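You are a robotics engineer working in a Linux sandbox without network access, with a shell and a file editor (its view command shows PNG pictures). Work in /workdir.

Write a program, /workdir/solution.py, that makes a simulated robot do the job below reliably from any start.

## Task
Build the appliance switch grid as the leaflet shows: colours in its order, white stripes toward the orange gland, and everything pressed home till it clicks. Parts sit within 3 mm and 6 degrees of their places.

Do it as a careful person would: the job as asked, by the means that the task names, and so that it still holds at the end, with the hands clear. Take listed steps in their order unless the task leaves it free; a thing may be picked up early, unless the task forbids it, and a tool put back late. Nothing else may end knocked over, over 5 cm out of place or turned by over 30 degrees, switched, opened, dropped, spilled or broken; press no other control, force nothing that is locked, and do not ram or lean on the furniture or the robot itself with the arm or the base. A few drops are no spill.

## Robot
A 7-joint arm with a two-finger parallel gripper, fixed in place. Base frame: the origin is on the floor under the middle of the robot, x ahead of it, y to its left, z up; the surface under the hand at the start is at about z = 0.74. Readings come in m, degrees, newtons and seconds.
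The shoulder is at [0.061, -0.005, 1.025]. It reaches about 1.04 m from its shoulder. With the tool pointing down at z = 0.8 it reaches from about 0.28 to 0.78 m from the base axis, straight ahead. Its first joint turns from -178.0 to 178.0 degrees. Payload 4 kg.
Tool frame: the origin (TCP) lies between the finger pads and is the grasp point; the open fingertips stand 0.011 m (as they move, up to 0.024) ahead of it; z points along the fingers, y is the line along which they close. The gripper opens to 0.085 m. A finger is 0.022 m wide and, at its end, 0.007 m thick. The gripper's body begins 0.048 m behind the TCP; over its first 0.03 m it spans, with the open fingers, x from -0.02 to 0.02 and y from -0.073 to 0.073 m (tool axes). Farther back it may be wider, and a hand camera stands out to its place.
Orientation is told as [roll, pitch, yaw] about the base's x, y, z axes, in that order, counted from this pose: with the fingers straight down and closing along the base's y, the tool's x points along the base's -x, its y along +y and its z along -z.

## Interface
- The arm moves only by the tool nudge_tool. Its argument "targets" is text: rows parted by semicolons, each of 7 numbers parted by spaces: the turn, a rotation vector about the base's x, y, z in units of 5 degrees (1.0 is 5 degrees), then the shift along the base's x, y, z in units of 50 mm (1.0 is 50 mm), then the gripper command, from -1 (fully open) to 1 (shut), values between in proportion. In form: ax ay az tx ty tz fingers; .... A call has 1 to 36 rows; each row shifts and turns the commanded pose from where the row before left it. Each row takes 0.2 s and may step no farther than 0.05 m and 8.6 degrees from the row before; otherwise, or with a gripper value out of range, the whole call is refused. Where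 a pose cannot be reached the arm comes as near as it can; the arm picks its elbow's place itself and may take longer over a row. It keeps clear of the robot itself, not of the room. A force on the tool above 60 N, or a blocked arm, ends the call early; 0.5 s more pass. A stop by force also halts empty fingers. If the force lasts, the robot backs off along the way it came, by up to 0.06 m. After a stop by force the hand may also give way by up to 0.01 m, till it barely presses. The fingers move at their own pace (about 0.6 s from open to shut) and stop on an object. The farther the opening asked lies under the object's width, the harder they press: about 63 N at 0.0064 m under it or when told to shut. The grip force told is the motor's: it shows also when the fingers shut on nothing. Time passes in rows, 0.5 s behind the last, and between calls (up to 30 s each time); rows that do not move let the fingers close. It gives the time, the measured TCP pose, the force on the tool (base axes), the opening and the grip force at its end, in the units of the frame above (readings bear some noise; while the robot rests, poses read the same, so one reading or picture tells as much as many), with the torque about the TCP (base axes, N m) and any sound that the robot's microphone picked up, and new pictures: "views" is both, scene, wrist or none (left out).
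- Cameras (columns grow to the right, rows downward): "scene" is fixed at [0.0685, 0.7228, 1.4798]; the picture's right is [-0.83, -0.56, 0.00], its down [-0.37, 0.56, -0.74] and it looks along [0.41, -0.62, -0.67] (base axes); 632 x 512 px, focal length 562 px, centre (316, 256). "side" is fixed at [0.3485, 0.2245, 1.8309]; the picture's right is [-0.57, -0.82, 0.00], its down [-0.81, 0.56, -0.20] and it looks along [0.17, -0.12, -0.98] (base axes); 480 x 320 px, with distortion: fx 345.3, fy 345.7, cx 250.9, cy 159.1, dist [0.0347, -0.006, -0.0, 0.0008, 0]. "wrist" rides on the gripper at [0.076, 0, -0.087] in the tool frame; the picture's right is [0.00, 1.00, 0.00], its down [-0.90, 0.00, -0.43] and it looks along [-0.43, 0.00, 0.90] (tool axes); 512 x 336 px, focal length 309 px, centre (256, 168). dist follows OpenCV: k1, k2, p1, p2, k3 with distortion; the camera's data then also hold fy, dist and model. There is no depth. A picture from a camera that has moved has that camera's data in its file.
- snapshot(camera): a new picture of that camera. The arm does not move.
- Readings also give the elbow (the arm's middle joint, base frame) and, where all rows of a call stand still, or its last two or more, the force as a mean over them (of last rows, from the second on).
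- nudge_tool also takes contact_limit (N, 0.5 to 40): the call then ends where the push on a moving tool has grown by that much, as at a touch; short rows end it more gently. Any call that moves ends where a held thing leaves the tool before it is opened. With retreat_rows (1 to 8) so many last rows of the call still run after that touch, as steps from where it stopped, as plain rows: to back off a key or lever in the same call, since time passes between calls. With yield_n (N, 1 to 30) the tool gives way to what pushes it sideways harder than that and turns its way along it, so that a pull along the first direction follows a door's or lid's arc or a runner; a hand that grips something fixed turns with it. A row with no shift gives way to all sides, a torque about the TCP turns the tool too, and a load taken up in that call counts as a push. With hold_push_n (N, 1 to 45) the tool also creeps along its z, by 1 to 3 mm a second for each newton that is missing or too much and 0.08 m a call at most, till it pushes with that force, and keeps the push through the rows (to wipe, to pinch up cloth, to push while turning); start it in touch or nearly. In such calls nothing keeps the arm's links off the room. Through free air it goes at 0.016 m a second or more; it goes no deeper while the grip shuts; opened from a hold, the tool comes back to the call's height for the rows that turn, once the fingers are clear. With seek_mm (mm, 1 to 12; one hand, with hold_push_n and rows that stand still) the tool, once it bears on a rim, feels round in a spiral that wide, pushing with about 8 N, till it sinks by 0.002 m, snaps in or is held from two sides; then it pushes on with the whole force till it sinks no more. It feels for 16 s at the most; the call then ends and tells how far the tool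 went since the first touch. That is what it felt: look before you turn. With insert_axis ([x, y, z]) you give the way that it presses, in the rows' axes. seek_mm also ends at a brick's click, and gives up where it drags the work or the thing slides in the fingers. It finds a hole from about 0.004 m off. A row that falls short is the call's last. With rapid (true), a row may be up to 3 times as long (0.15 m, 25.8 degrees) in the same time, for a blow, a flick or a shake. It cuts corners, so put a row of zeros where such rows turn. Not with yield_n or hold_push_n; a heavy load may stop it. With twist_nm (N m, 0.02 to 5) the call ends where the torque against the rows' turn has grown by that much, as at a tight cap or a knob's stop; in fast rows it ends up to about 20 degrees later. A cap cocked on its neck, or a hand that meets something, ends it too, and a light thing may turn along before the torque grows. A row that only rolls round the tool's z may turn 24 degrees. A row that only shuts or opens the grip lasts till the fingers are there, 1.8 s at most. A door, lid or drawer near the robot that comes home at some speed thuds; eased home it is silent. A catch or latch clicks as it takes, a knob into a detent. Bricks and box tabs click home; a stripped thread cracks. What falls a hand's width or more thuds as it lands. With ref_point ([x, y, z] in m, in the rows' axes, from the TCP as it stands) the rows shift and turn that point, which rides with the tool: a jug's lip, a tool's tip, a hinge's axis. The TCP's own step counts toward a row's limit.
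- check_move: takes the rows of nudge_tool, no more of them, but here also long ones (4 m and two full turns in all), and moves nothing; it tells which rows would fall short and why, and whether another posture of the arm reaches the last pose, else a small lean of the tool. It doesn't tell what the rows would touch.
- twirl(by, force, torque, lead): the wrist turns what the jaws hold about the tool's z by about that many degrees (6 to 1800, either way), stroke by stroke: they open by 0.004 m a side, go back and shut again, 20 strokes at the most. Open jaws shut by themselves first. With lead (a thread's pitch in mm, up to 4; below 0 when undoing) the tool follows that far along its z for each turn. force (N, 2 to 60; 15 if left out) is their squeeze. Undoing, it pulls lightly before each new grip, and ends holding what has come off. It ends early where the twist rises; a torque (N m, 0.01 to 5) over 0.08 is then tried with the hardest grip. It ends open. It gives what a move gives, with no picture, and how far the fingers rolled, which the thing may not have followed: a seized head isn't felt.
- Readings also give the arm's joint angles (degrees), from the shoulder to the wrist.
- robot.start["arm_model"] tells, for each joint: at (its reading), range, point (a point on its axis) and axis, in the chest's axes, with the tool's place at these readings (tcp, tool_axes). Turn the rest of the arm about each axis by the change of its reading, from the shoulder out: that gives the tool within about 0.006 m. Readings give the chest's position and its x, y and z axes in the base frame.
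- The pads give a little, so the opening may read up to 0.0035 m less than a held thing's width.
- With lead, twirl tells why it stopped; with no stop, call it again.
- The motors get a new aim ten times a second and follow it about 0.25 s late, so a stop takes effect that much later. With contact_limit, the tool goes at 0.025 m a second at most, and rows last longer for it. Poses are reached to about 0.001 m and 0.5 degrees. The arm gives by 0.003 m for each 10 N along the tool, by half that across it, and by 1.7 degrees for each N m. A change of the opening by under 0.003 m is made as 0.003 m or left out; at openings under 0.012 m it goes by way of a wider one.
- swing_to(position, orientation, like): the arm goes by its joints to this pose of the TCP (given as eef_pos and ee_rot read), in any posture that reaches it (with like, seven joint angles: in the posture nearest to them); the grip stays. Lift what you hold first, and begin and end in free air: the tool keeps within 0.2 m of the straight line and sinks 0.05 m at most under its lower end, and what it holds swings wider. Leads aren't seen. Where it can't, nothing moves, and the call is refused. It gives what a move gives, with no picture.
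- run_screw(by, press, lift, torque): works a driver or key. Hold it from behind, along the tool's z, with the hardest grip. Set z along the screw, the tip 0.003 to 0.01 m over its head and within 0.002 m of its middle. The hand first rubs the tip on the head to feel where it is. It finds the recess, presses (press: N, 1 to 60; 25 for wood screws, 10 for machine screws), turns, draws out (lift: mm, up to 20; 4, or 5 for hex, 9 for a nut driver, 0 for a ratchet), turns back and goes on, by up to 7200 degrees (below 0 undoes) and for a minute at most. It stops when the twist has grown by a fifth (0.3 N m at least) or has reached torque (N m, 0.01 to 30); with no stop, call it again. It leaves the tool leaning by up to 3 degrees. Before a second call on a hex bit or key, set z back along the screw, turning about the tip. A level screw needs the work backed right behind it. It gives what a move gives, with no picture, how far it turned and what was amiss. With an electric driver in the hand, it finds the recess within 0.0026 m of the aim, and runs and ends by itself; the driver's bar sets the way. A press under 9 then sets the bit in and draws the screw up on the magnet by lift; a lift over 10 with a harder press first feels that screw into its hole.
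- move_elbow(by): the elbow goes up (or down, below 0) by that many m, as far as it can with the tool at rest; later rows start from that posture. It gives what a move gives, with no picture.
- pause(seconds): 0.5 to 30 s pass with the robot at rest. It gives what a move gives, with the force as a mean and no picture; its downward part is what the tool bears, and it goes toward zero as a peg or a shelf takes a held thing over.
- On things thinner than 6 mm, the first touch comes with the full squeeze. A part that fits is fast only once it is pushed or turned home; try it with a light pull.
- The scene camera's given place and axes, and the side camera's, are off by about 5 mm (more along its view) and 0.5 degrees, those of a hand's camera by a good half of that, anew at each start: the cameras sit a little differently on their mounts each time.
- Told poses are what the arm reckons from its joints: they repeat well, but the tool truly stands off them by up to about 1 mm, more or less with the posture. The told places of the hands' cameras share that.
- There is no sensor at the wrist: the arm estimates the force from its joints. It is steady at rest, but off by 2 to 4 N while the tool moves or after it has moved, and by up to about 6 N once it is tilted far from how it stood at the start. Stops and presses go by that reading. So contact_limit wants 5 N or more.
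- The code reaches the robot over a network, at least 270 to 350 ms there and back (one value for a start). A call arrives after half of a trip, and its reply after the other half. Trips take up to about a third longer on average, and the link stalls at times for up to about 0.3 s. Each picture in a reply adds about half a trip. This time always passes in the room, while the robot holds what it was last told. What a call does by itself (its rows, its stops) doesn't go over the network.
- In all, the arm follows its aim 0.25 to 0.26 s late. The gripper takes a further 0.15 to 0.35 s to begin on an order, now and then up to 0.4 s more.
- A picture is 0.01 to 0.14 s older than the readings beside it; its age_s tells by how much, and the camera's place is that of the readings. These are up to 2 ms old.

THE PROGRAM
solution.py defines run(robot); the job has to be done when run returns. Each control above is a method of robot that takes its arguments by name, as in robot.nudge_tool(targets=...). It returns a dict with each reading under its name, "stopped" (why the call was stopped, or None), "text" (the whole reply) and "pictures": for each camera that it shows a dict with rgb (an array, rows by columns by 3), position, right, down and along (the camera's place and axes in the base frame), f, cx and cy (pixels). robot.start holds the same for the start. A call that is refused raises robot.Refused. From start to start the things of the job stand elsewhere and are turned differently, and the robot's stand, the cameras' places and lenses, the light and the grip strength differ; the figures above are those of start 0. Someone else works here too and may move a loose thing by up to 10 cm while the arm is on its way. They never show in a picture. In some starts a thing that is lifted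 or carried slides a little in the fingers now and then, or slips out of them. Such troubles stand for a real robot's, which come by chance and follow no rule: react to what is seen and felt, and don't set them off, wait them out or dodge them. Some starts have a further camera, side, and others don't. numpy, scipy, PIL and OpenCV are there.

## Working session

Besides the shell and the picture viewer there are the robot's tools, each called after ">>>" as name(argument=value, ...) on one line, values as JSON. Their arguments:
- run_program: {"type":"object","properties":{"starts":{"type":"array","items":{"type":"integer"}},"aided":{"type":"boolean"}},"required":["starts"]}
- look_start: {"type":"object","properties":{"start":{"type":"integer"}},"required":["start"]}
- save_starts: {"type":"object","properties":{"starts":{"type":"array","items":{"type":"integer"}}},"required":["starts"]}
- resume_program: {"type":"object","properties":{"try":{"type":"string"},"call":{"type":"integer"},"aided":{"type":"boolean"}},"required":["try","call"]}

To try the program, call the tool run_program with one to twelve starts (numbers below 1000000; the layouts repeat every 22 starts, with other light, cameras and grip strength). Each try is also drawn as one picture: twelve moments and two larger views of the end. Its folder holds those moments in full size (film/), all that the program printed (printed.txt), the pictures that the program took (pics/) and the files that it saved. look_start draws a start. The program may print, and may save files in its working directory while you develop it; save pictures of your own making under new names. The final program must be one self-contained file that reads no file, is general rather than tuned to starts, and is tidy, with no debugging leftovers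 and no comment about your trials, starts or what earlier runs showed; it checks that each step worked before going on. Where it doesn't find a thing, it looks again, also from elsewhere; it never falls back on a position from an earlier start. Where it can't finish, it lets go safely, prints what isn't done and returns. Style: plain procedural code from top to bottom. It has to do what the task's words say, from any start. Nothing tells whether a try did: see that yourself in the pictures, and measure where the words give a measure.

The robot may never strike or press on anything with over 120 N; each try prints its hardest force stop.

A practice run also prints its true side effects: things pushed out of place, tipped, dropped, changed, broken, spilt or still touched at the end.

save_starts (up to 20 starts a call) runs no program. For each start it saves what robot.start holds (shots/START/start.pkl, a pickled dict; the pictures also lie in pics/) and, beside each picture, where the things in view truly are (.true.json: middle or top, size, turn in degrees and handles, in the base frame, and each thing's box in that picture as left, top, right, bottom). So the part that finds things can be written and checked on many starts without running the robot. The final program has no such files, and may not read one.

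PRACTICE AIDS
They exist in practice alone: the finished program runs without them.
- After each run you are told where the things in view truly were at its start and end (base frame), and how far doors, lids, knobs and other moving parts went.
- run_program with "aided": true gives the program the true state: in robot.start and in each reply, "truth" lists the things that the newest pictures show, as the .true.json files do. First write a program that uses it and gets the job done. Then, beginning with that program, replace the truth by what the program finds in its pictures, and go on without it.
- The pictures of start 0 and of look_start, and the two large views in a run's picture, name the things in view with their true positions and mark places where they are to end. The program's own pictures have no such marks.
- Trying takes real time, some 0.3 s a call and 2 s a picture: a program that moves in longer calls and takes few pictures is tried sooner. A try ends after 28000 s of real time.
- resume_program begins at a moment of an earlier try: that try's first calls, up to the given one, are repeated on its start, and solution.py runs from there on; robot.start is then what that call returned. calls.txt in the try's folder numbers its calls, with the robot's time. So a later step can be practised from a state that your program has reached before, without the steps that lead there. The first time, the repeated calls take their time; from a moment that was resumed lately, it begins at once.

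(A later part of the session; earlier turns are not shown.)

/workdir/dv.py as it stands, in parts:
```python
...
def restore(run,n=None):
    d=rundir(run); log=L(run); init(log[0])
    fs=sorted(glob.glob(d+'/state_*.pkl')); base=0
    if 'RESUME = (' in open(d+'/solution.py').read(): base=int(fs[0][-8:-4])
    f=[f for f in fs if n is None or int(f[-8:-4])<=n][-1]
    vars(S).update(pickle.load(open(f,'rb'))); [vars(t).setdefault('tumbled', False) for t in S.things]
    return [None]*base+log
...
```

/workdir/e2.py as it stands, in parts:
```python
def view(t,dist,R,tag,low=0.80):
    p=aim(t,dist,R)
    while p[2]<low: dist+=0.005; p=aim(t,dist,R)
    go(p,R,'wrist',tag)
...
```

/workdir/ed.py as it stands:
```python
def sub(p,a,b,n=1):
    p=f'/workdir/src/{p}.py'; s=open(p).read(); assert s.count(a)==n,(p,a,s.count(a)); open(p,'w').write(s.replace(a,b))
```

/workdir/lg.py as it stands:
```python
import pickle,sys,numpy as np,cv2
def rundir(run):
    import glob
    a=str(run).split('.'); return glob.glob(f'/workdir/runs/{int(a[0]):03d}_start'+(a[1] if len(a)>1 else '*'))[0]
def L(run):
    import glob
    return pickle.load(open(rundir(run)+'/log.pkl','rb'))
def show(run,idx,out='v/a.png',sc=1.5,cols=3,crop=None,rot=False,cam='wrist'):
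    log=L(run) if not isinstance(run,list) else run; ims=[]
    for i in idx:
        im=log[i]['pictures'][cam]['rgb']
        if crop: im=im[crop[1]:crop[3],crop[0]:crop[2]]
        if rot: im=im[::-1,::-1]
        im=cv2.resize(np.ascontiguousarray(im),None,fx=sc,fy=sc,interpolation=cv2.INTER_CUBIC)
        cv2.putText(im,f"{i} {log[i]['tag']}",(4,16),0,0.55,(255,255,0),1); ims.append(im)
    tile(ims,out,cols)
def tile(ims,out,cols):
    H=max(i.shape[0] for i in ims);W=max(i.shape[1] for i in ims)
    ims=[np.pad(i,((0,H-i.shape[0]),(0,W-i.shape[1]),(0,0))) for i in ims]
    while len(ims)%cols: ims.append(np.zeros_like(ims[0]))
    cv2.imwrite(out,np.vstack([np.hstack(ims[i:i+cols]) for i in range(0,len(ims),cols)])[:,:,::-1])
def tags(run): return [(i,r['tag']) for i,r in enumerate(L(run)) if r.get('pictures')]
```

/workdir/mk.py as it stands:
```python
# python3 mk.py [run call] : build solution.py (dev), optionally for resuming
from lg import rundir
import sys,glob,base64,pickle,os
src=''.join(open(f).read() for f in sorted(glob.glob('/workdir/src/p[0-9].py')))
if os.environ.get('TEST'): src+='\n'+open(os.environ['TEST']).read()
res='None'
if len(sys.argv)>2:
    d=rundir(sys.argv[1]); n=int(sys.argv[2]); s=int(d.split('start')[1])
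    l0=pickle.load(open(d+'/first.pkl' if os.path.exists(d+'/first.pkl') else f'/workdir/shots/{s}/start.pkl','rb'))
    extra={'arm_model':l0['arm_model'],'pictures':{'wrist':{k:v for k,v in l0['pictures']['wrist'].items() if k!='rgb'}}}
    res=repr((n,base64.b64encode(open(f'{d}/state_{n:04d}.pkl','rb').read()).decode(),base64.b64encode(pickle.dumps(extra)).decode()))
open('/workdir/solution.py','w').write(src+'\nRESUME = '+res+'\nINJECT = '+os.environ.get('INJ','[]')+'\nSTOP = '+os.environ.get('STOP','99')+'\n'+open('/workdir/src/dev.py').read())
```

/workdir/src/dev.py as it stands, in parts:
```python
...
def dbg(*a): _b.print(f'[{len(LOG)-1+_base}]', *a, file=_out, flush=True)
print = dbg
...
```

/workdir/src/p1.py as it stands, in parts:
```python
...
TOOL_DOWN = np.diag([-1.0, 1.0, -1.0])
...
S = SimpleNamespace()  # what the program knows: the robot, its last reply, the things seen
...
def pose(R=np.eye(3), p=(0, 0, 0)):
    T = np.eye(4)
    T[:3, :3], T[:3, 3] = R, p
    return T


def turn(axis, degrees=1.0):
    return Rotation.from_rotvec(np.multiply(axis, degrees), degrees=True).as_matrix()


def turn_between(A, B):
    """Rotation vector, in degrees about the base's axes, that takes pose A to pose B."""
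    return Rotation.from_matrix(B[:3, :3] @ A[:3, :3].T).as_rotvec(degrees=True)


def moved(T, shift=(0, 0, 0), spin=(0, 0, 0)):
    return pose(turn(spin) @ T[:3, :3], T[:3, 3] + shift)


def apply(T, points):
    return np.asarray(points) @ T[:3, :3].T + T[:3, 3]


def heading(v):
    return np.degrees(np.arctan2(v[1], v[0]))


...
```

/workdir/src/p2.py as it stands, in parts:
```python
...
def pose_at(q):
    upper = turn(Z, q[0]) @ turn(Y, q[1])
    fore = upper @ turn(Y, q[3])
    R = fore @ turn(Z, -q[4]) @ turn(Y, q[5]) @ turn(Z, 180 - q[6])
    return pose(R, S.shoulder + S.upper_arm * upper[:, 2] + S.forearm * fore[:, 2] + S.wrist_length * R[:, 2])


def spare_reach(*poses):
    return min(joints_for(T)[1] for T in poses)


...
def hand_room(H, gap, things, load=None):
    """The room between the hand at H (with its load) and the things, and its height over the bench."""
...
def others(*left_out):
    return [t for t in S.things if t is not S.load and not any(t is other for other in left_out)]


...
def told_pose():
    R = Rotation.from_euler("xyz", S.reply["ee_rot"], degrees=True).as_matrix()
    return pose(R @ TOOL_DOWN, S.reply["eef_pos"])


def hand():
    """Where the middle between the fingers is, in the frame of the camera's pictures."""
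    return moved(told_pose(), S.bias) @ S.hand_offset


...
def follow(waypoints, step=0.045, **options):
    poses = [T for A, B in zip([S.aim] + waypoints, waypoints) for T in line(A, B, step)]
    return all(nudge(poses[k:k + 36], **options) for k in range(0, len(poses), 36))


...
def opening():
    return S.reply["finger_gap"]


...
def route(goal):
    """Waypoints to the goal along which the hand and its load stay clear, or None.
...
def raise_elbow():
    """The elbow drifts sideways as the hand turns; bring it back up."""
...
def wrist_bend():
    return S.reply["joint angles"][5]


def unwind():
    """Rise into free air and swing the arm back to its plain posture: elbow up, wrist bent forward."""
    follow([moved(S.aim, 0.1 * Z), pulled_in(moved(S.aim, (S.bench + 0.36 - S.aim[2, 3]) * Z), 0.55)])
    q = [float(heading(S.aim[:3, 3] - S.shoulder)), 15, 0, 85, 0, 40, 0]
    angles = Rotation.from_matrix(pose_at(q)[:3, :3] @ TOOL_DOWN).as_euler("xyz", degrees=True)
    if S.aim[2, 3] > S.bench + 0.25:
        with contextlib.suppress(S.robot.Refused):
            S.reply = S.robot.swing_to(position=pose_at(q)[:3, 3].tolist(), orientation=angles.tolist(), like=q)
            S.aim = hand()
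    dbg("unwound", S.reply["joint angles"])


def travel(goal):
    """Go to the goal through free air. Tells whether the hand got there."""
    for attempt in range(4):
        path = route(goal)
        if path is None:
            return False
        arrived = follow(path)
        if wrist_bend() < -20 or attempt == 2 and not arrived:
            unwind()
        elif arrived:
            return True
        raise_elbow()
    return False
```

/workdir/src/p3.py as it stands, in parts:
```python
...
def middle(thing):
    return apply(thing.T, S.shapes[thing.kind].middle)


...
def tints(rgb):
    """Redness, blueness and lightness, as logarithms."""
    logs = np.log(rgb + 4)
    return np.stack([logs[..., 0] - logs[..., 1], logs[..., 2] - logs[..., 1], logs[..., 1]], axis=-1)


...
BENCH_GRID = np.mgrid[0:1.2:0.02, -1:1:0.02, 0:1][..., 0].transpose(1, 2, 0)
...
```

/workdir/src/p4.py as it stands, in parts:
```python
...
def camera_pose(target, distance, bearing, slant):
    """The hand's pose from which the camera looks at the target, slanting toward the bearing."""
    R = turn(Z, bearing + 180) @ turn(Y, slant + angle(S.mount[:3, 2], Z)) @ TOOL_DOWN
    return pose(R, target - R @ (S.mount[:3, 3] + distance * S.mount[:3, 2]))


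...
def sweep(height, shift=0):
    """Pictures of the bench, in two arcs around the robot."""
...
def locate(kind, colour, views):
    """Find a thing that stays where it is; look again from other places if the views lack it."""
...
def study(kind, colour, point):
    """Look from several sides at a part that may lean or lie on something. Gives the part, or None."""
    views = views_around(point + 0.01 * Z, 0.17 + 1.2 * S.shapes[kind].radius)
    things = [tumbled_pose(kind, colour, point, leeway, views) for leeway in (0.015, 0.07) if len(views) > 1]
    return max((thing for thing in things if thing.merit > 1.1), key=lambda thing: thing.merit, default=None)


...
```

View /workdir/v/a.png

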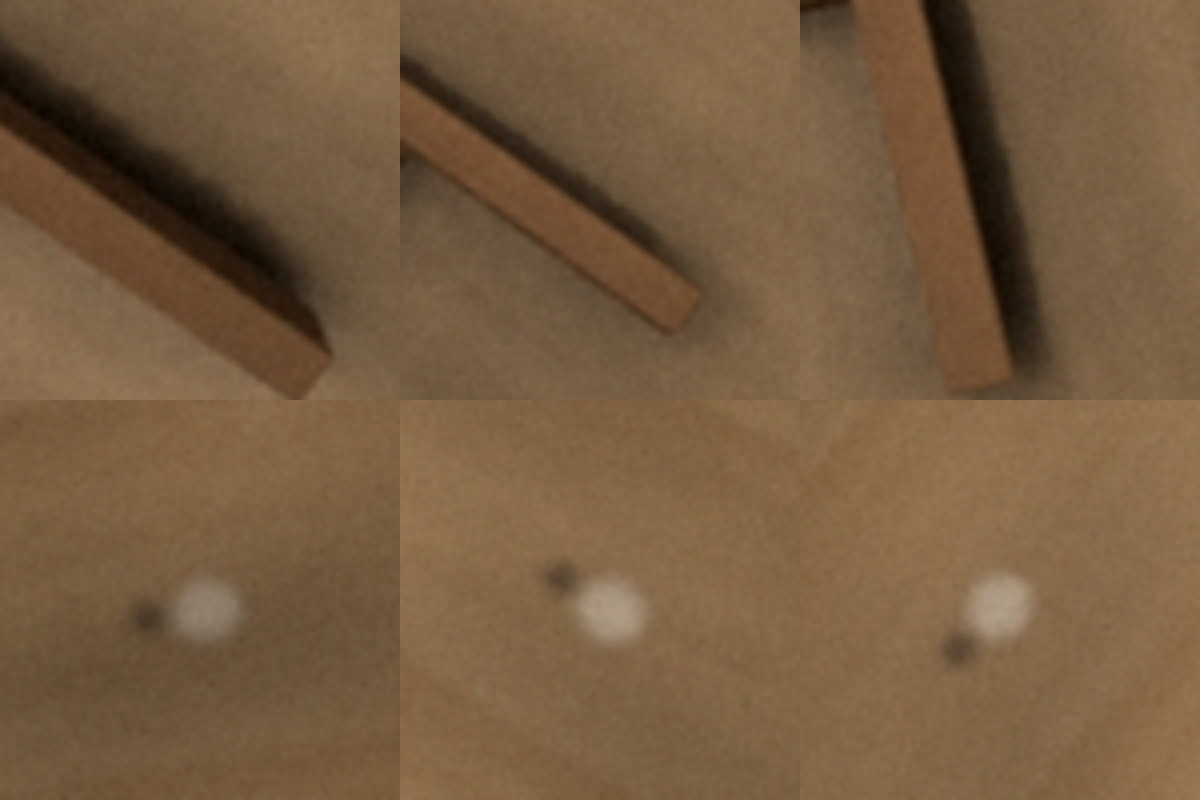

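```bash
cd /workdir && python3 - <<'E'
from ed import sub
sub('p4','''def study(kind, colour, point):
''','''def study(kind, colour, point, least_merit):
''')
sub('p4','''    return max((thing for thing in things if thing.merit > 1.1), key''','''    return max((thing for thing in things if thing.merit > least_merit), key''')
sub('p4','''                thing = study(kind, colour, point)
''','''                thing = study(kind, colour, point, 1.17 if kind == "fuse" else 1.1)
''')
sub('p4','''    closer = study(thing.kind, thing.colour, middle(thing))
    if closer is not None and (thing.kind == "fuse" or closer.merit > thing.merit):
''','''    closer = study(thing.kind, thing.colour, middle(thing), 1 if thing.kind == "fuse" else max(1.1, thing.merit))
    if closer is not None:
''')
sub('p2','''    fore = upper @ turn(Y, q[3])
''','''    fore = upper @ turn(Z, q[2]) @ turn(Y, q[3])
''')
E
cat > t14.py <<'E'
from dv import *
log=restore('33.23',300)
for sgn in (1,-1):
  for i in (294,297,304,305,313,318):
    S.reply=log[i]; q=np.array(S.reply['joint angles']); q[2]*=sgn
    A,B=pose_at(q),told_pose(); print(sgn,i,(A-B)[:3,3]*1000,norm(turn_between(A,B)))
print(S.upper_arm,S.forearm,S.wrist_length)
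E
python3 t14.py; cat test_flip.py
```

```text
1 294 [-4.8327 40.8546  0.1979] 5.373307996184296
1 297 [-592.6742  302.8286   55.5802] 98.65055618694983
1 304 [-460.3952  485.3511  560.0432] 179.98399651975333
1 305 [-107.7044  314.1311  508.3721] 127.18721382904134
1 313 [ 44.6404 390.8722 392.8598] 90.19795747154545
1 318 [ 38.7436 135.0916  69.3821] 22.83615611746008
-1 294 [-0.0813 -1.4046 -0.0793] 0.04857985080192117
-1 297 [-6.4744 -4.3458  6.0205] 0.0595125011856808
-1 304 [-8.6084  8.8704 12.3725] 0.03652247797798549
-1 305 [-5.2795 16.1055 11.9491] 0.08773773730087658
-1 313 [-0.9899  4.5312  8.0027] 0.036084995360206706
-1 318 [-1.5949  1.0534  1.7599] 0.1275244121229764
0.42077938400068987 0.31441378786560875 0.30950001615508843
def list_places(order):
    rng = np.random.default_rng(1)
    old = globals()['unwind']
    for n in range(14):
        target = S.shoulder * (1, 1, 0) + rng.uniform(0.42, 0.62) * turn(Z, rng.uniform(-35, 45)) @ X + (S.bench + 0.01) * Z
        poses = [H for slant in (-10, -30, 25) for H in itertools.islice(viewpoints(target, 0.185, slants=(slant,)), 5)]
        chosen = poses[:1]
        while 0 < len(chosen) < min(3, len(poses)):
            chosen.append(max(poses, key=lambda H: min(angle((H @ S.mount)[:3, 2], (C @ S.mount)[:3, 2]) for C in chosen)))
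        for H in chosen:
            ok = travel(H); q1 = S.reply['joint angles']; raise_elbow()
            dbg(n, ok, joints_for(H)[0].round(), np.round(q1), np.round(S.reply['joint angles']))
        if wrist_bend() < 0:  # force a flip
            for _ in range(2):
                S.reply = S.robot.move_elbow(by=0.2)
            dbg('forced', S.reply['joint angles'])
    # forced flips by swinging
    for q in ([0, 20, 0, 90, 0, -15, 0], [20, 20, 0, 90, 60, -15, 100], [-20, 20, 0, 90, -100, -15, -100], [0, 20, 0, 90, 170, -15, 170]):
        H = pose_at(q)
        try:
            unwind()
            S.reply = S.robot.swing_to(position=H[:3, 3].tolist(), orientation=Rotation.from_matrix(H[:3, :3] @ TOOL_DOWN).as_euler("xyz", degrees=True).tolist(), like=q)
        except S.robot.Refused as e:
            dbg('no', e); continue
        S.aim = hand(); dbg('flipped', S.reply['joint angles'])
        H = camera_pose(S.box.T[:3, 3] + 0.05 * Z, 0.25, heading(S.box.T[:3, 3]) + q[0] * 2, -10)
        dbg(travel(H), S.reply['joint angles'])
    return []
```

```bash
cd /workdir && python3 - <<'E'
from ed import sub
sub('p2','''upper @ turn(Z, q[2]) @''','''upper @ turn(Z, -q[2]) @''')
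s=open('src/p2.py').read()
i=s.index('def unwind():')
s=s[:i]+'''def unwind():
    """Rise into free air and swing back to the plain posture, arm first and wrist last, a little at a time."""
    follow([moved(S.aim, 0.08 * Z), moved(S.aim, 0.2 * Z)])
    now = S.reply["joint angles"]
    plain = [heading(S.aim[:3, 3] - S.shoulder), 15, 0, 85, 0, 40, 0]
    for q in [*np.linspace(now, plain[:4] + now[4:], 4)[1:], *np.linspace(plain[:4] + now[4:], plain, 6)[1:]]:
        T = pose_at(q)
        if min(hand_room(T, opening(), others(), S.load)) < 0.04:
            break
        angles = Rotation.from_matrix(T[:3, :3] @ TOOL_DOWN).as_euler("xyz", degrees=True)
        try:
            S.reply = S.robot.swing_to(position=T[:3, 3].tolist(), orientation=angles.tolist(), like=q.tolist())
        except S.robot.Refused as e:
            dbg("refused", q, e)
    S.aim = hand()
    dbg("unwound", now, S.reply["joint angles"])


def travel(goal):
    """Go to the goal through free air. Tells whether the hand got there."""
    for attempt in range(4):
        if wrist_bend() < 0 or attempt == 3:
            unwind()
        path = route(goal)
        if path is None:
            return False
        if follow(path) and (wrist_bend() > -20 or attempt > 0):
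            return True
        raise_elbow()
    return False
'''
open('src/p2.py','w').write(s)
E
cat > test_flip.py <<'E'
def survey():
    views = list(sweep(0.46))
    bench = [tints(view.rgb)[:200].reshape(-1, 3) for view in views]
    S.wood = np.median(np.vstack(bench), axis=0)
    S.box = locate("box", "mixed", views)
    leaflet = locate("leaflet", "white", views)
    return None
def list_places(order):
    rng = np.random.default_rng(int(S.box.T[0,3]*1e4))
    for n in range(6):
        unwind()
        b = rng.uniform(-25, 15)
        A = pose(turn(Z, b - 25 * rng.choice([-1, 1])) @ turn(Y, -25) @ TOOL_DOWN, S.shoulder * (1, 1, 0) + 0.39 * turn(Z, b) @ X + 0.84 * Z)
        ok = travel(A); dbg(n, 'at A', ok, S.reply['joint angles'])
        B = pose(turn(Z, rng.uniform(-180, 180)) @ turn(Y, 60) @ TOOL_DOWN, S.shoulder * (1, 1, 0) + 0.5 * turn(Z, -20) @ X + 0.86 * Z)
        while spare_reach(B) < 10:
            B = moved(B, spin=20 * Z)
        if n % 2:
            path = route(B); dbg('blind', follow(path), S.reply['joint angles'])
        dbg(n, 'at B', travel(B), S.reply['joint angles'])
    for far in ([20, 73, 117, 85, 105, -112, -170], [-50, 40, 11, 67, 118, -101, -62], [0, 30, -60, 100, -160, -70, 170]):
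        unwind()
        now = S.reply['joint angles']
        for q in [*np.linspace(now, now[:4] + far[4:], 6)[1:], *np.linspace(now[:4] + far[4:], far, 4)[1:]]:
            T = pose_at(q)
            if T[2, 3] < 0.88: dbg('low'); break
            try:
                S.reply = S.robot.swing_to(position=T[:3, 3].tolist(), orientation=Rotation.from_matrix(T[:3, :3] @ TOOL_DOWN).as_euler("xyz", degrees=True).tolist(), like=q.tolist())
            except S.robot.Refused as e:
                dbg('no', e)
        S.aim = hand(); dbg('flipped', S.reply['joint angles'], S.reply['eef_pos'])
        H = camera_pose(S.box.T[:3, 3] + 0.05 * Z, 0.25, heading(S.box.T[:3, 3]), -10)
        dbg(travel(H), S.reply['joint angles'])
    return []
E
TEST=test_flip.py python3 mk.py
```

```text
(no output)
```

>>> run_program(starts=[23,1])

```text
start 23: the program ran to its end; ended at 441 s after 171 calls; force stops 0; side effects: none; picture: runs/034_start23/film.png
truly, at the start (base frame, m): brown fuse middle [0.77, -0.083, 0.753], turned -90.0 degrees; brown fuse middle [0.77, -0.173, 0.753], turned -90.0 degrees; red fuse middle [0.77, -0.128, 0.753], turned -90.0 degrees; grid frame middle [0.476, 0.393, 0.745], turned 149.0 degrees; grid frame middle [0.645, 0.317, 0.745], turned -9.0 degrees; washer switch middle [0.556, -0.211, 0.752], turned -175.0 degrees; fridge switch middle [0.408, 0.007, 0.752], turned 99.0 degrees; hood switch middle [0.551, 0.125, 0.752], turned -11.0 degrees; hob switch middle [0.657, -0.308, 0.752], turned 115.0 degrees; fuse holder middle [0.704, 0.008, 0.752], turned -92.0 degrees; fuse holder middle [0.492, 0.03, 0.752], turned -25.0 degrees; fuse holder middle [0.786, 0.042, 0.752], turned 70.0 degrees; fuse holder middle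 [0.561, -0.06, 0.752], turned -1.0 degrees; fuse cap middle [0.858, 0.473, 0.748], turned -15.0 degrees; fuse cap middle [0.727, 0.389, 0.748], turned -175.0 degrees; fuse cap middle [0.551, 0.264, 0.748], turned 95.0 degrees
truly, at the end (base frame, m): brown fuse middle [0.77, -0.083, 0.753], turned -90.0 degrees; black fuse middle [0.77, -0.038, 0.753], turned -90.0 degrees; red fuse middle [0.77, -0.128, 0.753], turned -90.0 degrees; grid frame middle [0.476, 0.393, 0.745], turned 149.0 degrees; grid frame middle [0.645, 0.317, 0.745], turned -9.0 degrees; washer switch middle [0.556, -0.211, 0.752], turned -175.0 degrees; fridge switch middle [0.408, 0.007, 0.752], turned 99.0 degrees; hood switch middle [0.551, 0.125, 0.752], turned -11.0 degrees; hob switch middle [0.657, -0.308, 0.752], turned 115.0 degrees; fuse holder middle [0.704, 0.008, 0.752], turned -92.0 degrees; fuse holder middle [0.492, 0.03, 0.752], turned -25.0 degrees; fuse holder middle [0.786, 0.042, 0.752], turned 70.0 degrees; fuse holder middle [0.561, -0.06, 0.752], turned -1.0 degrees; fuse cap middle [0.858, 0.473, 0.748], turned -15.0 degrees; fuse cap middle [0.727, 0.389, 0.748], turned -175.0 degrees; fuse cap middle [0.551, 0.264, 0.748], turned 95.0 degrees

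start 1: the program ran to its end; ended at 442 s after 173 calls; force stops 0; side effects: none; picture: runs/034_start1/film.png
truly, at the start (base frame, m): brown fuse middle [0.77, -0.083, 0.753], turned -90.0 degrees; brown fuse middle [0.77, -0.173, 0.753], turned -90.0 degrees; black fuse middle [0.77, -0.038, 0.753], turned -90.0 degrees; red fuse middle [0.77, -0.128, 0.753], turned -90.0 degrees; grid frame middle [0.476, 0.393, 0.745], turned 149.0 degrees; grid frame middle [0.645, 0.317, 0.745], turned -9.0 degrees; washer switch middle [0.556, -0.211, 0.752], turned -175.0 degrees; fridge switch middle [0.408, 0.007, 0.752], turned 99.0 degrees; hood switch middle [0.551, 0.125, 0.752], turned -11.0 degrees; hob switch middle [0.657, -0.308, 0.752], turned 115.0 degrees; fuse holder middle [0.704, 0.008, 0.752], turned -92.0 degrees; fuse holder middle [0.492, 0.03, 0.752], turned -25.0 degrees; fuse holder middle [0.786, 0.042, 0.752], turned 70.0 degrees; fuse holder middle [0.561, -0.06, 0.752], turned -1.0 degrees; fuse cap middle [0.858, 0.473, 0.748], turned -15.0 degrees; fuse cap middle [0.727, 0.389, 0.748], turned -175.0 degrees
truly, at the end (base frame, m): brown fuse middle [0.77, -0.083, 0.753], turned -90.0 degrees; black fuse middle [0.77, -0.038, 0.753], turned -90.0 degrees; red fuse middle [0.77, -0.128, 0.753], turned -90.0 degrees; grid frame middle [0.476, 0.393, 0.745], turned 149.0 degrees; grid frame middle [0.645, 0.317, 0.745], turned -9.0 degrees; washer switch middle [0.556, -0.211, 0.752], turned -175.0 degrees; fridge switch middle [0.408, 0.007, 0.752], turned 99.0 degrees; hood switch middle [0.551, 0.125, 0.752], turned -11.0 degrees; hob switch middle [0.657, -0.308, 0.752], turned 115.0 degrees; fuse holder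 middle [0.704, 0.008, 0.752], turned -92.0 degrees; fuse holder middle [0.492, 0.03, 0.752], turned -25.0 degrees; fuse holder middle [0.786, 0.042, 0.752], turned 70.0 degrees; fuse holder middle [0.561, -0.06, 0.752], turned -1.0 degrees; fuse cap middle [0.858, 0.473, 0.748], turned -15.0 degrees; fuse cap middle [0.727, 0.389, 0.748], turned -175.0 degrees; fuse cap middle [0.551, 0.264, 0.748], turned 95.0 degrees
```

```bash
cd /workdir && cut -c1-330 runs/034_start23/out.txt; grep -c refused runs/034_start1/out.txt; tail -12 runs/034_start1/out.txt | cut -c1-250
```

```text
[18] None fix [0. 0. 0.] [0. 0. 0.] hand [0. 0. 0.] mount [ 75.92   0.1  -86.71] bias [0.87 1.   0.23] box [0.67 0.15 0.74] -0.0
[18] bo-mi(0.671,0.150,0,0.0) le-wh(0.951,0.166,60,0.0)
[27] unwound [-36.8, 24.5, 3.6, 44.4, -2.5, 73.8, 1.3] [-37.9, 15.1, 0.5, 84.7, -0.5, 40.5, 0.4]
[28] 0 at A True [6.1, 24.2, -19.2, 135.1, 86.8, 22.4, 60.1]
[29] 0 at B True [-86.7, 65.3, -55.4, 109.4, -27.6, 25.7, 118.1]
[38] unwound [-91.3, 40.2, -62.4, 101.3, -32.7, 47.3, 99.5] [-19.4, 14.9, 0.9, 85.2, -0.4, 39.7, 0.5]
[39] 1 at A True [-17.6, 23.7, -14.6, 135.8, -85.6, 8.8, -60.0]
[40] blind True [-82.2, 61.7, -48.3, 105.4, -33.3, 34.8, 124.1]
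[41] 1 at B True [-82.2, 61.7, -48.3, 105.4, -33.4, 34.8, 124.0]
[50] unwound [-86.1, 38.3, -54.0, 97.3, -36.0, 55.5, 104.2] [-20.1, 15.1, 0.2, 84.8, -0.6, 40.3, 0.6]
[51] 2 at A True [-23.9, 23.1, -8.4, 135.6, -82.7, 11.6, -62.7]
[52] 2 at B True [18.1, 68.5, 35.1, 61.9, 16.1, 90.7, -125.7]
[61] unwound [18.3, 54.6, 39.9, 52.8, 22.9, 107.0, -110.8] [-21.8, 15.0, -2.2, 85.0, 1.2, 39.9, -0.5]
[62] 3 at A True [2.0, 23.1, -8.1, 135.8, 88.1, 17.9, 58.2]
[63] blind True [-87.4, 64.3, -55.5, 113.1, -35.5, 20.7, 123.2]
[64] 3 at B True [-87.4, 64.3, -55.5, 113.1, -35.5, 20.6, 123.3]
[73] unwound [-91.8, 36.4, -60.0, 104.6, -39.0, 44.9, 102.3] [-19.7, 15.0, 0.7, 85.1, -0.6, 39.9, 0.5]
[74] 4 at A True [-11.1, 22.5, 2.6, 136.2, 88.0, 13.4, 58.8]
[76] 4 at B True [18.3, 73.4, 45.7, 55.5, 5.4, 96.6, -121.1]
[85] unwound [17.2, 60.0, 50.3, 45.2, 14.1, 113.0, -107.0] [-21.6, 15.2, -2.0, 84.5, 1.1, 40.5, -0.7]
[86] 5 at A True [-35.3, 22.7, 1.6, 135.9, -85.5, 15.4, -60.3]
[88] blind True [-56.4, 73.1, -37.7, 54.9, -11.4, 95.7, 125.3]
[89] 5 at B True [-56.4, 73.1, -37.7, 54.9, -11.4, 95.7, 125.3]
[98] unwound [-55.5, 60.0, -42.1, 45.0, -19.0, 112.1, 110.7] [-19.4, 15.0, 0.8, 84.9, -0.3, 40.0, 0.5]
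[106] flipped [23.3, 69.8, 115.3, 86.5, 109.2, -109.7, -170.7] [0.5349, -0.1543, 0.9837]
[115] unwound [20.5, 60.9, 118.8, 73.1, 113.0, -117.4, -175.3] [-18.1, 15.0, 0.0, 85.0, 0.2, 40.1, -0.3]
[116] True [9.2, 37.2, -7.8, 77.7, 6.8, 49.6, -5.5]
[125] unwound [10.2, 33.3, -8.0, 47.1, 5.2, 84.3, -3.1] [12.8, 15.1, -1.3, 84.8, 0.8, 40.2, -0.7]
[133] flipped [-49.7, 39.8, 11.8, 67.2, 117.6, -101.6, -61.9] [0.5453, -0.2559, 1.1066]
[142] unwound [-53.2, 41.2, 9.5, 26.7, 106.0, -118.1, -99.4] [-28.5, 14.9, -0.6, 85.1, -0.5, 39.8, 0.7]
[143] True [8.4, 37.7, -9.8, 77.2, 8.9, 50.5, -7.6]
[152] unwound [9.6, 33.6, -10.0, 46.8, 6.9, 84.7, -4.4] [13.6, 15.0, 0.1, 85.0, -0.3, 39.9, 0.6]
[160] flipped [-5.1, 42.8, -78.2, 98.6, -145.1, -77.1, 155.2] [0.3329, 0.2673, 0.958]
[169] unwound [-2.3, 37.1, -91.4, 68.7, -149.3, -109.7, 156.9] [44.4, 14.9, 0.3, 85.1, -0.6, 39.9, 0.7]
[170] True [18.7, 37.0, 8.6, 77.6, -6.8, 50.5, 4.0]
[170] The switch grid is built.
[171] real time 299 in calls 293 pictures 10
0
[117] unwound [20.5, 60.9, 118.9, 73.1, 112.9, -117.4, -175.2] [-20.3, 14.9, -2.2, 85.3, 0.6, 39.5, -0.3]
[118] True [8.8, 37.8, -9.1, 76.7, 8.2, 51.0, -7.1]
[127] unwound [9.9, 33.9, -9.2, 46.1, 6.4, 85.1, -4.2] [11.8, 15.1, -2.1, 84.8, 1.0, 40.1, -0.7]
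[135] flipped [-49.8, 39.6, 11.7, 67.6, 117.7, -101.3, -61.9] [0.5452, -0.2555, 1.1063]
[144] unwound [-53.4, 41.3, 9.3, 26.7, 106.0, -117.9, -99.4] [-29.2, 15.0, -1.4, 85.0, 0.4, 39.7, -0.2]
[145] True [8.1, 37.9, -10.5, 76.7, 9.6, 51.0, -8.1]
[154] unwound [9.4, 33.9, -10.7, 46.3, 7.5, 85.1, -4.8] [13.5, 15.1, -0.2, 84.9, 0.3, 40.0, -0.3]
[162] flipped [-5.2, 42.6, -78.1, 98.5, -145.1, -77.0, 155.5] [0.3334, 0.2672, 0.9588]
[171] unwound [-2.8, 36.9, -91.8, 68.9, -149.4, -109.4, 157.1] [44.9, 14.9, 0.9, 85.2, -0.1, 39.7, 0.2]
[172] True [18.7, 37.2, 8.9, 77.3, -7.2, 50.6, 4.0]
[172] The switch grid is built.
[173] real time 304 in calls 298 pictures 10
```

```bash
cd /workdir && cat t10.py; ./sm.sh 33.101 0 400 | cut -c1-1200 | head; ./sm.sh 31.35 0 200 | cut -c1-1200 | head -5; grep -n "slide" runs/033_start101/moves.txt runs/031_start35/moves.txt | cut -c1-230
```

```text
from dv import *
log=restore('30.13',80)
for t in S.things: print(t.kind,middle(t),end='; ')
print()
for t in S.things:
    if not t.fixed and norm(middle(t)[:2])>0.9:
        t0=time.time(); p=plan_slide(t); g=plan_move(t,None)
        print(t.kind,middle(t),p and (p[0][:3,3],tilt(p[0]),p[1],joints_for(p[0])),g[0] is not None,time.time()-t0)

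[0] inject [(7, 'travel', 0.52), (12, 'travel', 0.3), (14, 'travel', 0.45)]
[53] fuses [0.42 0.91 0.43 0.16]
[53] ['green', 'blue', 'yellow', 'red'] fix [3.38 -2.9 -7.93] [-0.31 -0.15 -0.01] hand [0. 0.25 1.08] mount [76.05 0.24 -86.61] bias [0.46 -0.85 0.03] box [0.62 0.1 0.74] -0.03
[53] #2 t124 >frame .37 .21 .74 t0 m1.75 g61 0 .37 final >frame .46 .2 .74 t0 m1.75 g61 0 .06 final |touch 1.5 |click@41 ok
[91] #3 t192 |slide grey frame [0.85 0.47 0.74] [0.02 -0.07 0. ] 45 |slide grey frame [0.87 0.45 0.74] [0.02 -0.07 0. ] 45 |slide grey frame [0.9 0.43 0.74] [0.02 -0.07 0. ] 45
[124] Stopped: a grey frame cannot be gripped. Not fitted: grey frame, green switch, blue switch, yellow switch, red switch, white holder, white holder, white holder, white holder, brown fuse, brown fuse, black fuse, red fuse, black cap, black cap, black cap, black 
[125] real time 253 in calls 214 pictures 38

[0] inject [(1, 'travel', 0.52)]
[56] fuses [0.46 1.25 0.46 0.07]
[56] ['green', 'blue', 'yellow', 'red'] fix [1.05 0.89 3.25] [-0.2 0.18 0.08] hand [0. -0.13 0.89] mount [76.36 -0.06 -86.96] bias [1.2 0.93 -0.27] box [0.62 0.1 0.74] -0.01
[56] #2 t125 >frame .37 .21 .74 t0 m1.8 g61 0 .34 final
runs/033_start101/moves.txt:95:95 send<travel<slide<choose  201.5 [0.7868, 0.5258, 0.7976] [-0.3, 45.3, -149.5] F [-2.4, -3.6, 0.5] g 0.0 45.0 q [35, 71, -7, 45, 29, 19, -27] 
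runs/033_start101/moves.txt:96:96 take_view<slide<choose  201.5 [0.7868, 0.5258, 0.7976] [-0.3, 45.3, -149.5] F [-2.4, -3.6, 0.5] g 0.0 45.0 q [35, 71, -7, 45, 29, 19, -27] ['taken']
runs/033_start101/moves.txt:97:97 send<slide<choose {'contact_limit': 8} 205.3 [0.8131, 0.5431, 0.7672] [-0.1, 44.8, -149.4] F [-0.6, -0.4, 0.7] g 0.0 45.1 q [34, 81, -11, 28, 27, 27, -20] 
runs/033_start101/moves.txt:98:98 send<slide<choose {'contact_limit': 10} 209.9 [0.8319, 0.4703, 0.7663] [-0.1, 44.8, -149.4] F [-2.5, -1.9, -0.9] g 0.0 44.9 q [27, 76, -12, 41, 27, 19, -17] 
runs/033_start101/moves.txt:99:99 send<slide<choose  211.0 [0.8032, 0.4572, 0.7962] [-0.2, 44.6, -149.4] F [0.6, -0.9, -0.2] g 0.0 44.9 q [28, 68, -9, 54, 27, 14, -21] 
runs/033_start101/moves.txt:105:105 send<travel<slide<choose  222.5 [0.8084, 0.4957, 0.7982] [0.0, 45.2, -150.7] F [-1.9, -0.8, 0.4] g 0.0 45.2 q [31, 71, -9, 45, 30, 19, -26] 
runs/033_start101/moves.txt:106:106 take_view<slide<choose  222.5 [0.8084, 0.4957, 0.7982] [0.0, 45.2, -150.7] F [-1.9, -0.8, 0.4] g 0.0 45.2 q [31, 71, -9, 45, 30, 19, -26] ['taken']
runs/033_start101/moves.txt:107:107 send<slide<choose {'contact_limit': 8} 226.3 [0.8357, 0.5115, 0.7661] [-0.1, 45.1, -150.8] F [-2.6, -1.7, 1.4] g 0.0 44.8 q [31, 81, -13, 29, 29, 26, -20] 
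runs/033_start101/moves.txt:108:108 send<slide<choose {'contact_limit': 10} 231.1 [0.8556, 0.4385, 0.7664] [-0.1, 45.2, -150.8] F [-1.8, -0.9, 0.1] g 0.0 44.9 q [24, 77, -15, 40, 29, 19, -16] 
runs/033_start101/moves.txt:109:109 send<slide<choose  232.2 [0.8251, 0.4262, 0.7952] [0.0, 45.0, -150.7] F [-2.7, -1.1, -1.9] g 0.0 45.1 q [24, 68, -11, 53, 29, 14, -20] 
runs/033_start101/moves.txt:115:115 send<travel<slide<choose  244.8 [0.8381, 0.4658, 0.7985] [-0.3, 44.8, -153.1] F [-1.6, -2.6, 1.9] g 0.0 33.7 q [28, 73, -10, 40, 28, 22, -22] 
runs/033_start101/moves.txt:116:116 take_view<slide<choose  244.8 [0.8381, 0.4658, 0.7985] [-0.3, 44.8, -153.1] F [-1.6, -2.6, 1.9] g 0.0 33.7 q [28, 73, -10, 40, 28, 22, -22] ['taken']
runs/033_start101/moves.txt:117:117 send<slide<choose {'contact_limit': 8} 248.5 [0.8654, 0.4799, 0.767] [-0.5, 45.2, -153.3] F [-2.3, -0.8, 0.2] g 0.0 34.0 q [29, 83, -14, 23, 26, 29, -15] 
runs/033_start101/moves.txt:118:118 send<slide<choose {'contact_limit': 10} 253.1 [0.8847, 0.4075, 0.7668] [0.1, 45.4, -152.9] F [-1.2, -1.5, 0.7] g 0.0 33.9 q [21, 79, -19, 35, 31, 22, -14] 
runs/033_start101/moves.txt:119:119 send<slide<choose  254.2 [0.8541, 0.3963, 0.7952] [0.1, 45.2, -152.9] F [-2.8, -2.2, -3.0] g 0.0 34.3 q [21, 70, -14, 49, 32, 16, -20] 
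runs/031_start35/moves.txt:97:99 send<travel<slide<choose  200.7 [0.7921, 0.5344, 0.7991] [-0.3, 44.8, -149.2] F [1.1, -0.2, 0.8] g 0.0 46.5 q [35, 73, -7, 40, 26, 22, -23] 
runs/031_start35/moves.txt:98:100 take_view<slide<choose  200.7 [0.7921, 0.5344, 0.7991] [-0.3, 44.8, -149.2] F [1.1, -0.2, 0.8] g 0.0 46.5 q [35, 73, -7, 40, 26, 22, -23] ['taken']
runs/031_start35/moves.txt:99:101 send<slide<choose {'contact_limit': 8} 204.4 [0.8193, 0.5507, 0.7655] [0.3, 44.8, -148.9] F [1.0, -0.8, 1.4] g 0.0 46.3 q [35, 84, -11, 21, 24, 30, -17] 
runs/031_start35/moves.txt:100:102 send<slide<choose {'contact_limit': 10} 209.0 [0.8332, 0.4772, 0.7664] [0.2, 44.9, -148.9] F [0.5, 0.5, 0.2] g 0.0 46.5 q [28, 76, -11, 39, 25, 19, -15] 
runs/031_start35/moves.txt:101:103 send<slide<choose  210.0 [0.8037, 0.4635, 0.7961] [0.3, 44.7, -148.9] F [1.0, -0.2, 0.5] g 0.0 46.1 q [29, 68, -8, 53, 25, 14, -19] 
```

```bash
cd /workdir && cat > t15.py <<'E'
from dv import *
def plan_view(things,sc=900,extra=()):
    im=np.full((int(1.0*sc),int(1.4*sc),3),255,'u1')
    f=lambda p:(np.c_[(0.8-p[:,1])*sc,(1.15-p[:,0])*sc]).astype('i4')
    g=BENCH_GRID[S.bare]
    for p in f(g): cv2.circle(im,tuple(map(int,p)),2,(210,190,150),-1)
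    for r in (0.7,0.8,0.9):
        c=f(S.shoulder[None])[0]; cv2.circle(im,tuple(map(int,c)),int(r*sc),(200,200,255),1)
    for t in things:
        for s in S.shapes[t.kind].solids:
            cv2.polylines(im,[cv2.convexHull(f(apply(t.T,s)))],True,(0,0,0),1)
    return im
if __name__=='__main__':
    log=restore('33.101',91)
    for t in S.things: print(t.kind,middle(t).round(3),round(heading(t.T[:3,0])),end='; ')
    ims=[plan_view(S.things)[:700]]
    tile(ims,'v/b.png',1)
    show(log,[i for i in range(91,118) if log[i].get('pictures')][:6],sc=0.9)
E
python3 t15.py
```

```text
box [0.62  0.099 0.767] 0; leaflet [0.909 0.029 0.873] -84; foot [0.928 0.031 0.742] -84; rack [ 0.721 -0.156  0.744] 90; stand [0.605 0.471 0.751] 90; switch [ 0.662 -0.055  0.751] -179; switch [ 0.559 -0.133  0.751] 173; holder [ 0.463 -0.238  0.751] 92; switch [ 0.711 -0.274  0.751] -126; holder [0.749 0.063 0.751] 164; cap [0.645 0.283 0.747] -3; cap [0.439 0.314 0.747] 9; cap [0.752 0.199 0.747] 7; plate [0.605 0.471 0.772] 90; frame [0.85  0.472 0.744] 77; cap [0.778 0.493 0.747] 12; holder [ 0.897 -0.253  0.751] -8; holder [ 0.582 -0.222  0.751] -120; holder [0.467 0.005 0.751] -154; fuse [ 0.721 -0.088  0.752] 90; fuse [ 0.72  -0.224  0.752] 90; fuse [ 0.721 -0.133  0.752] 90; fuse [ 0.721 -0.178  0.752] 90; frame [0.65  0.099 0.79 ] -90; 
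```

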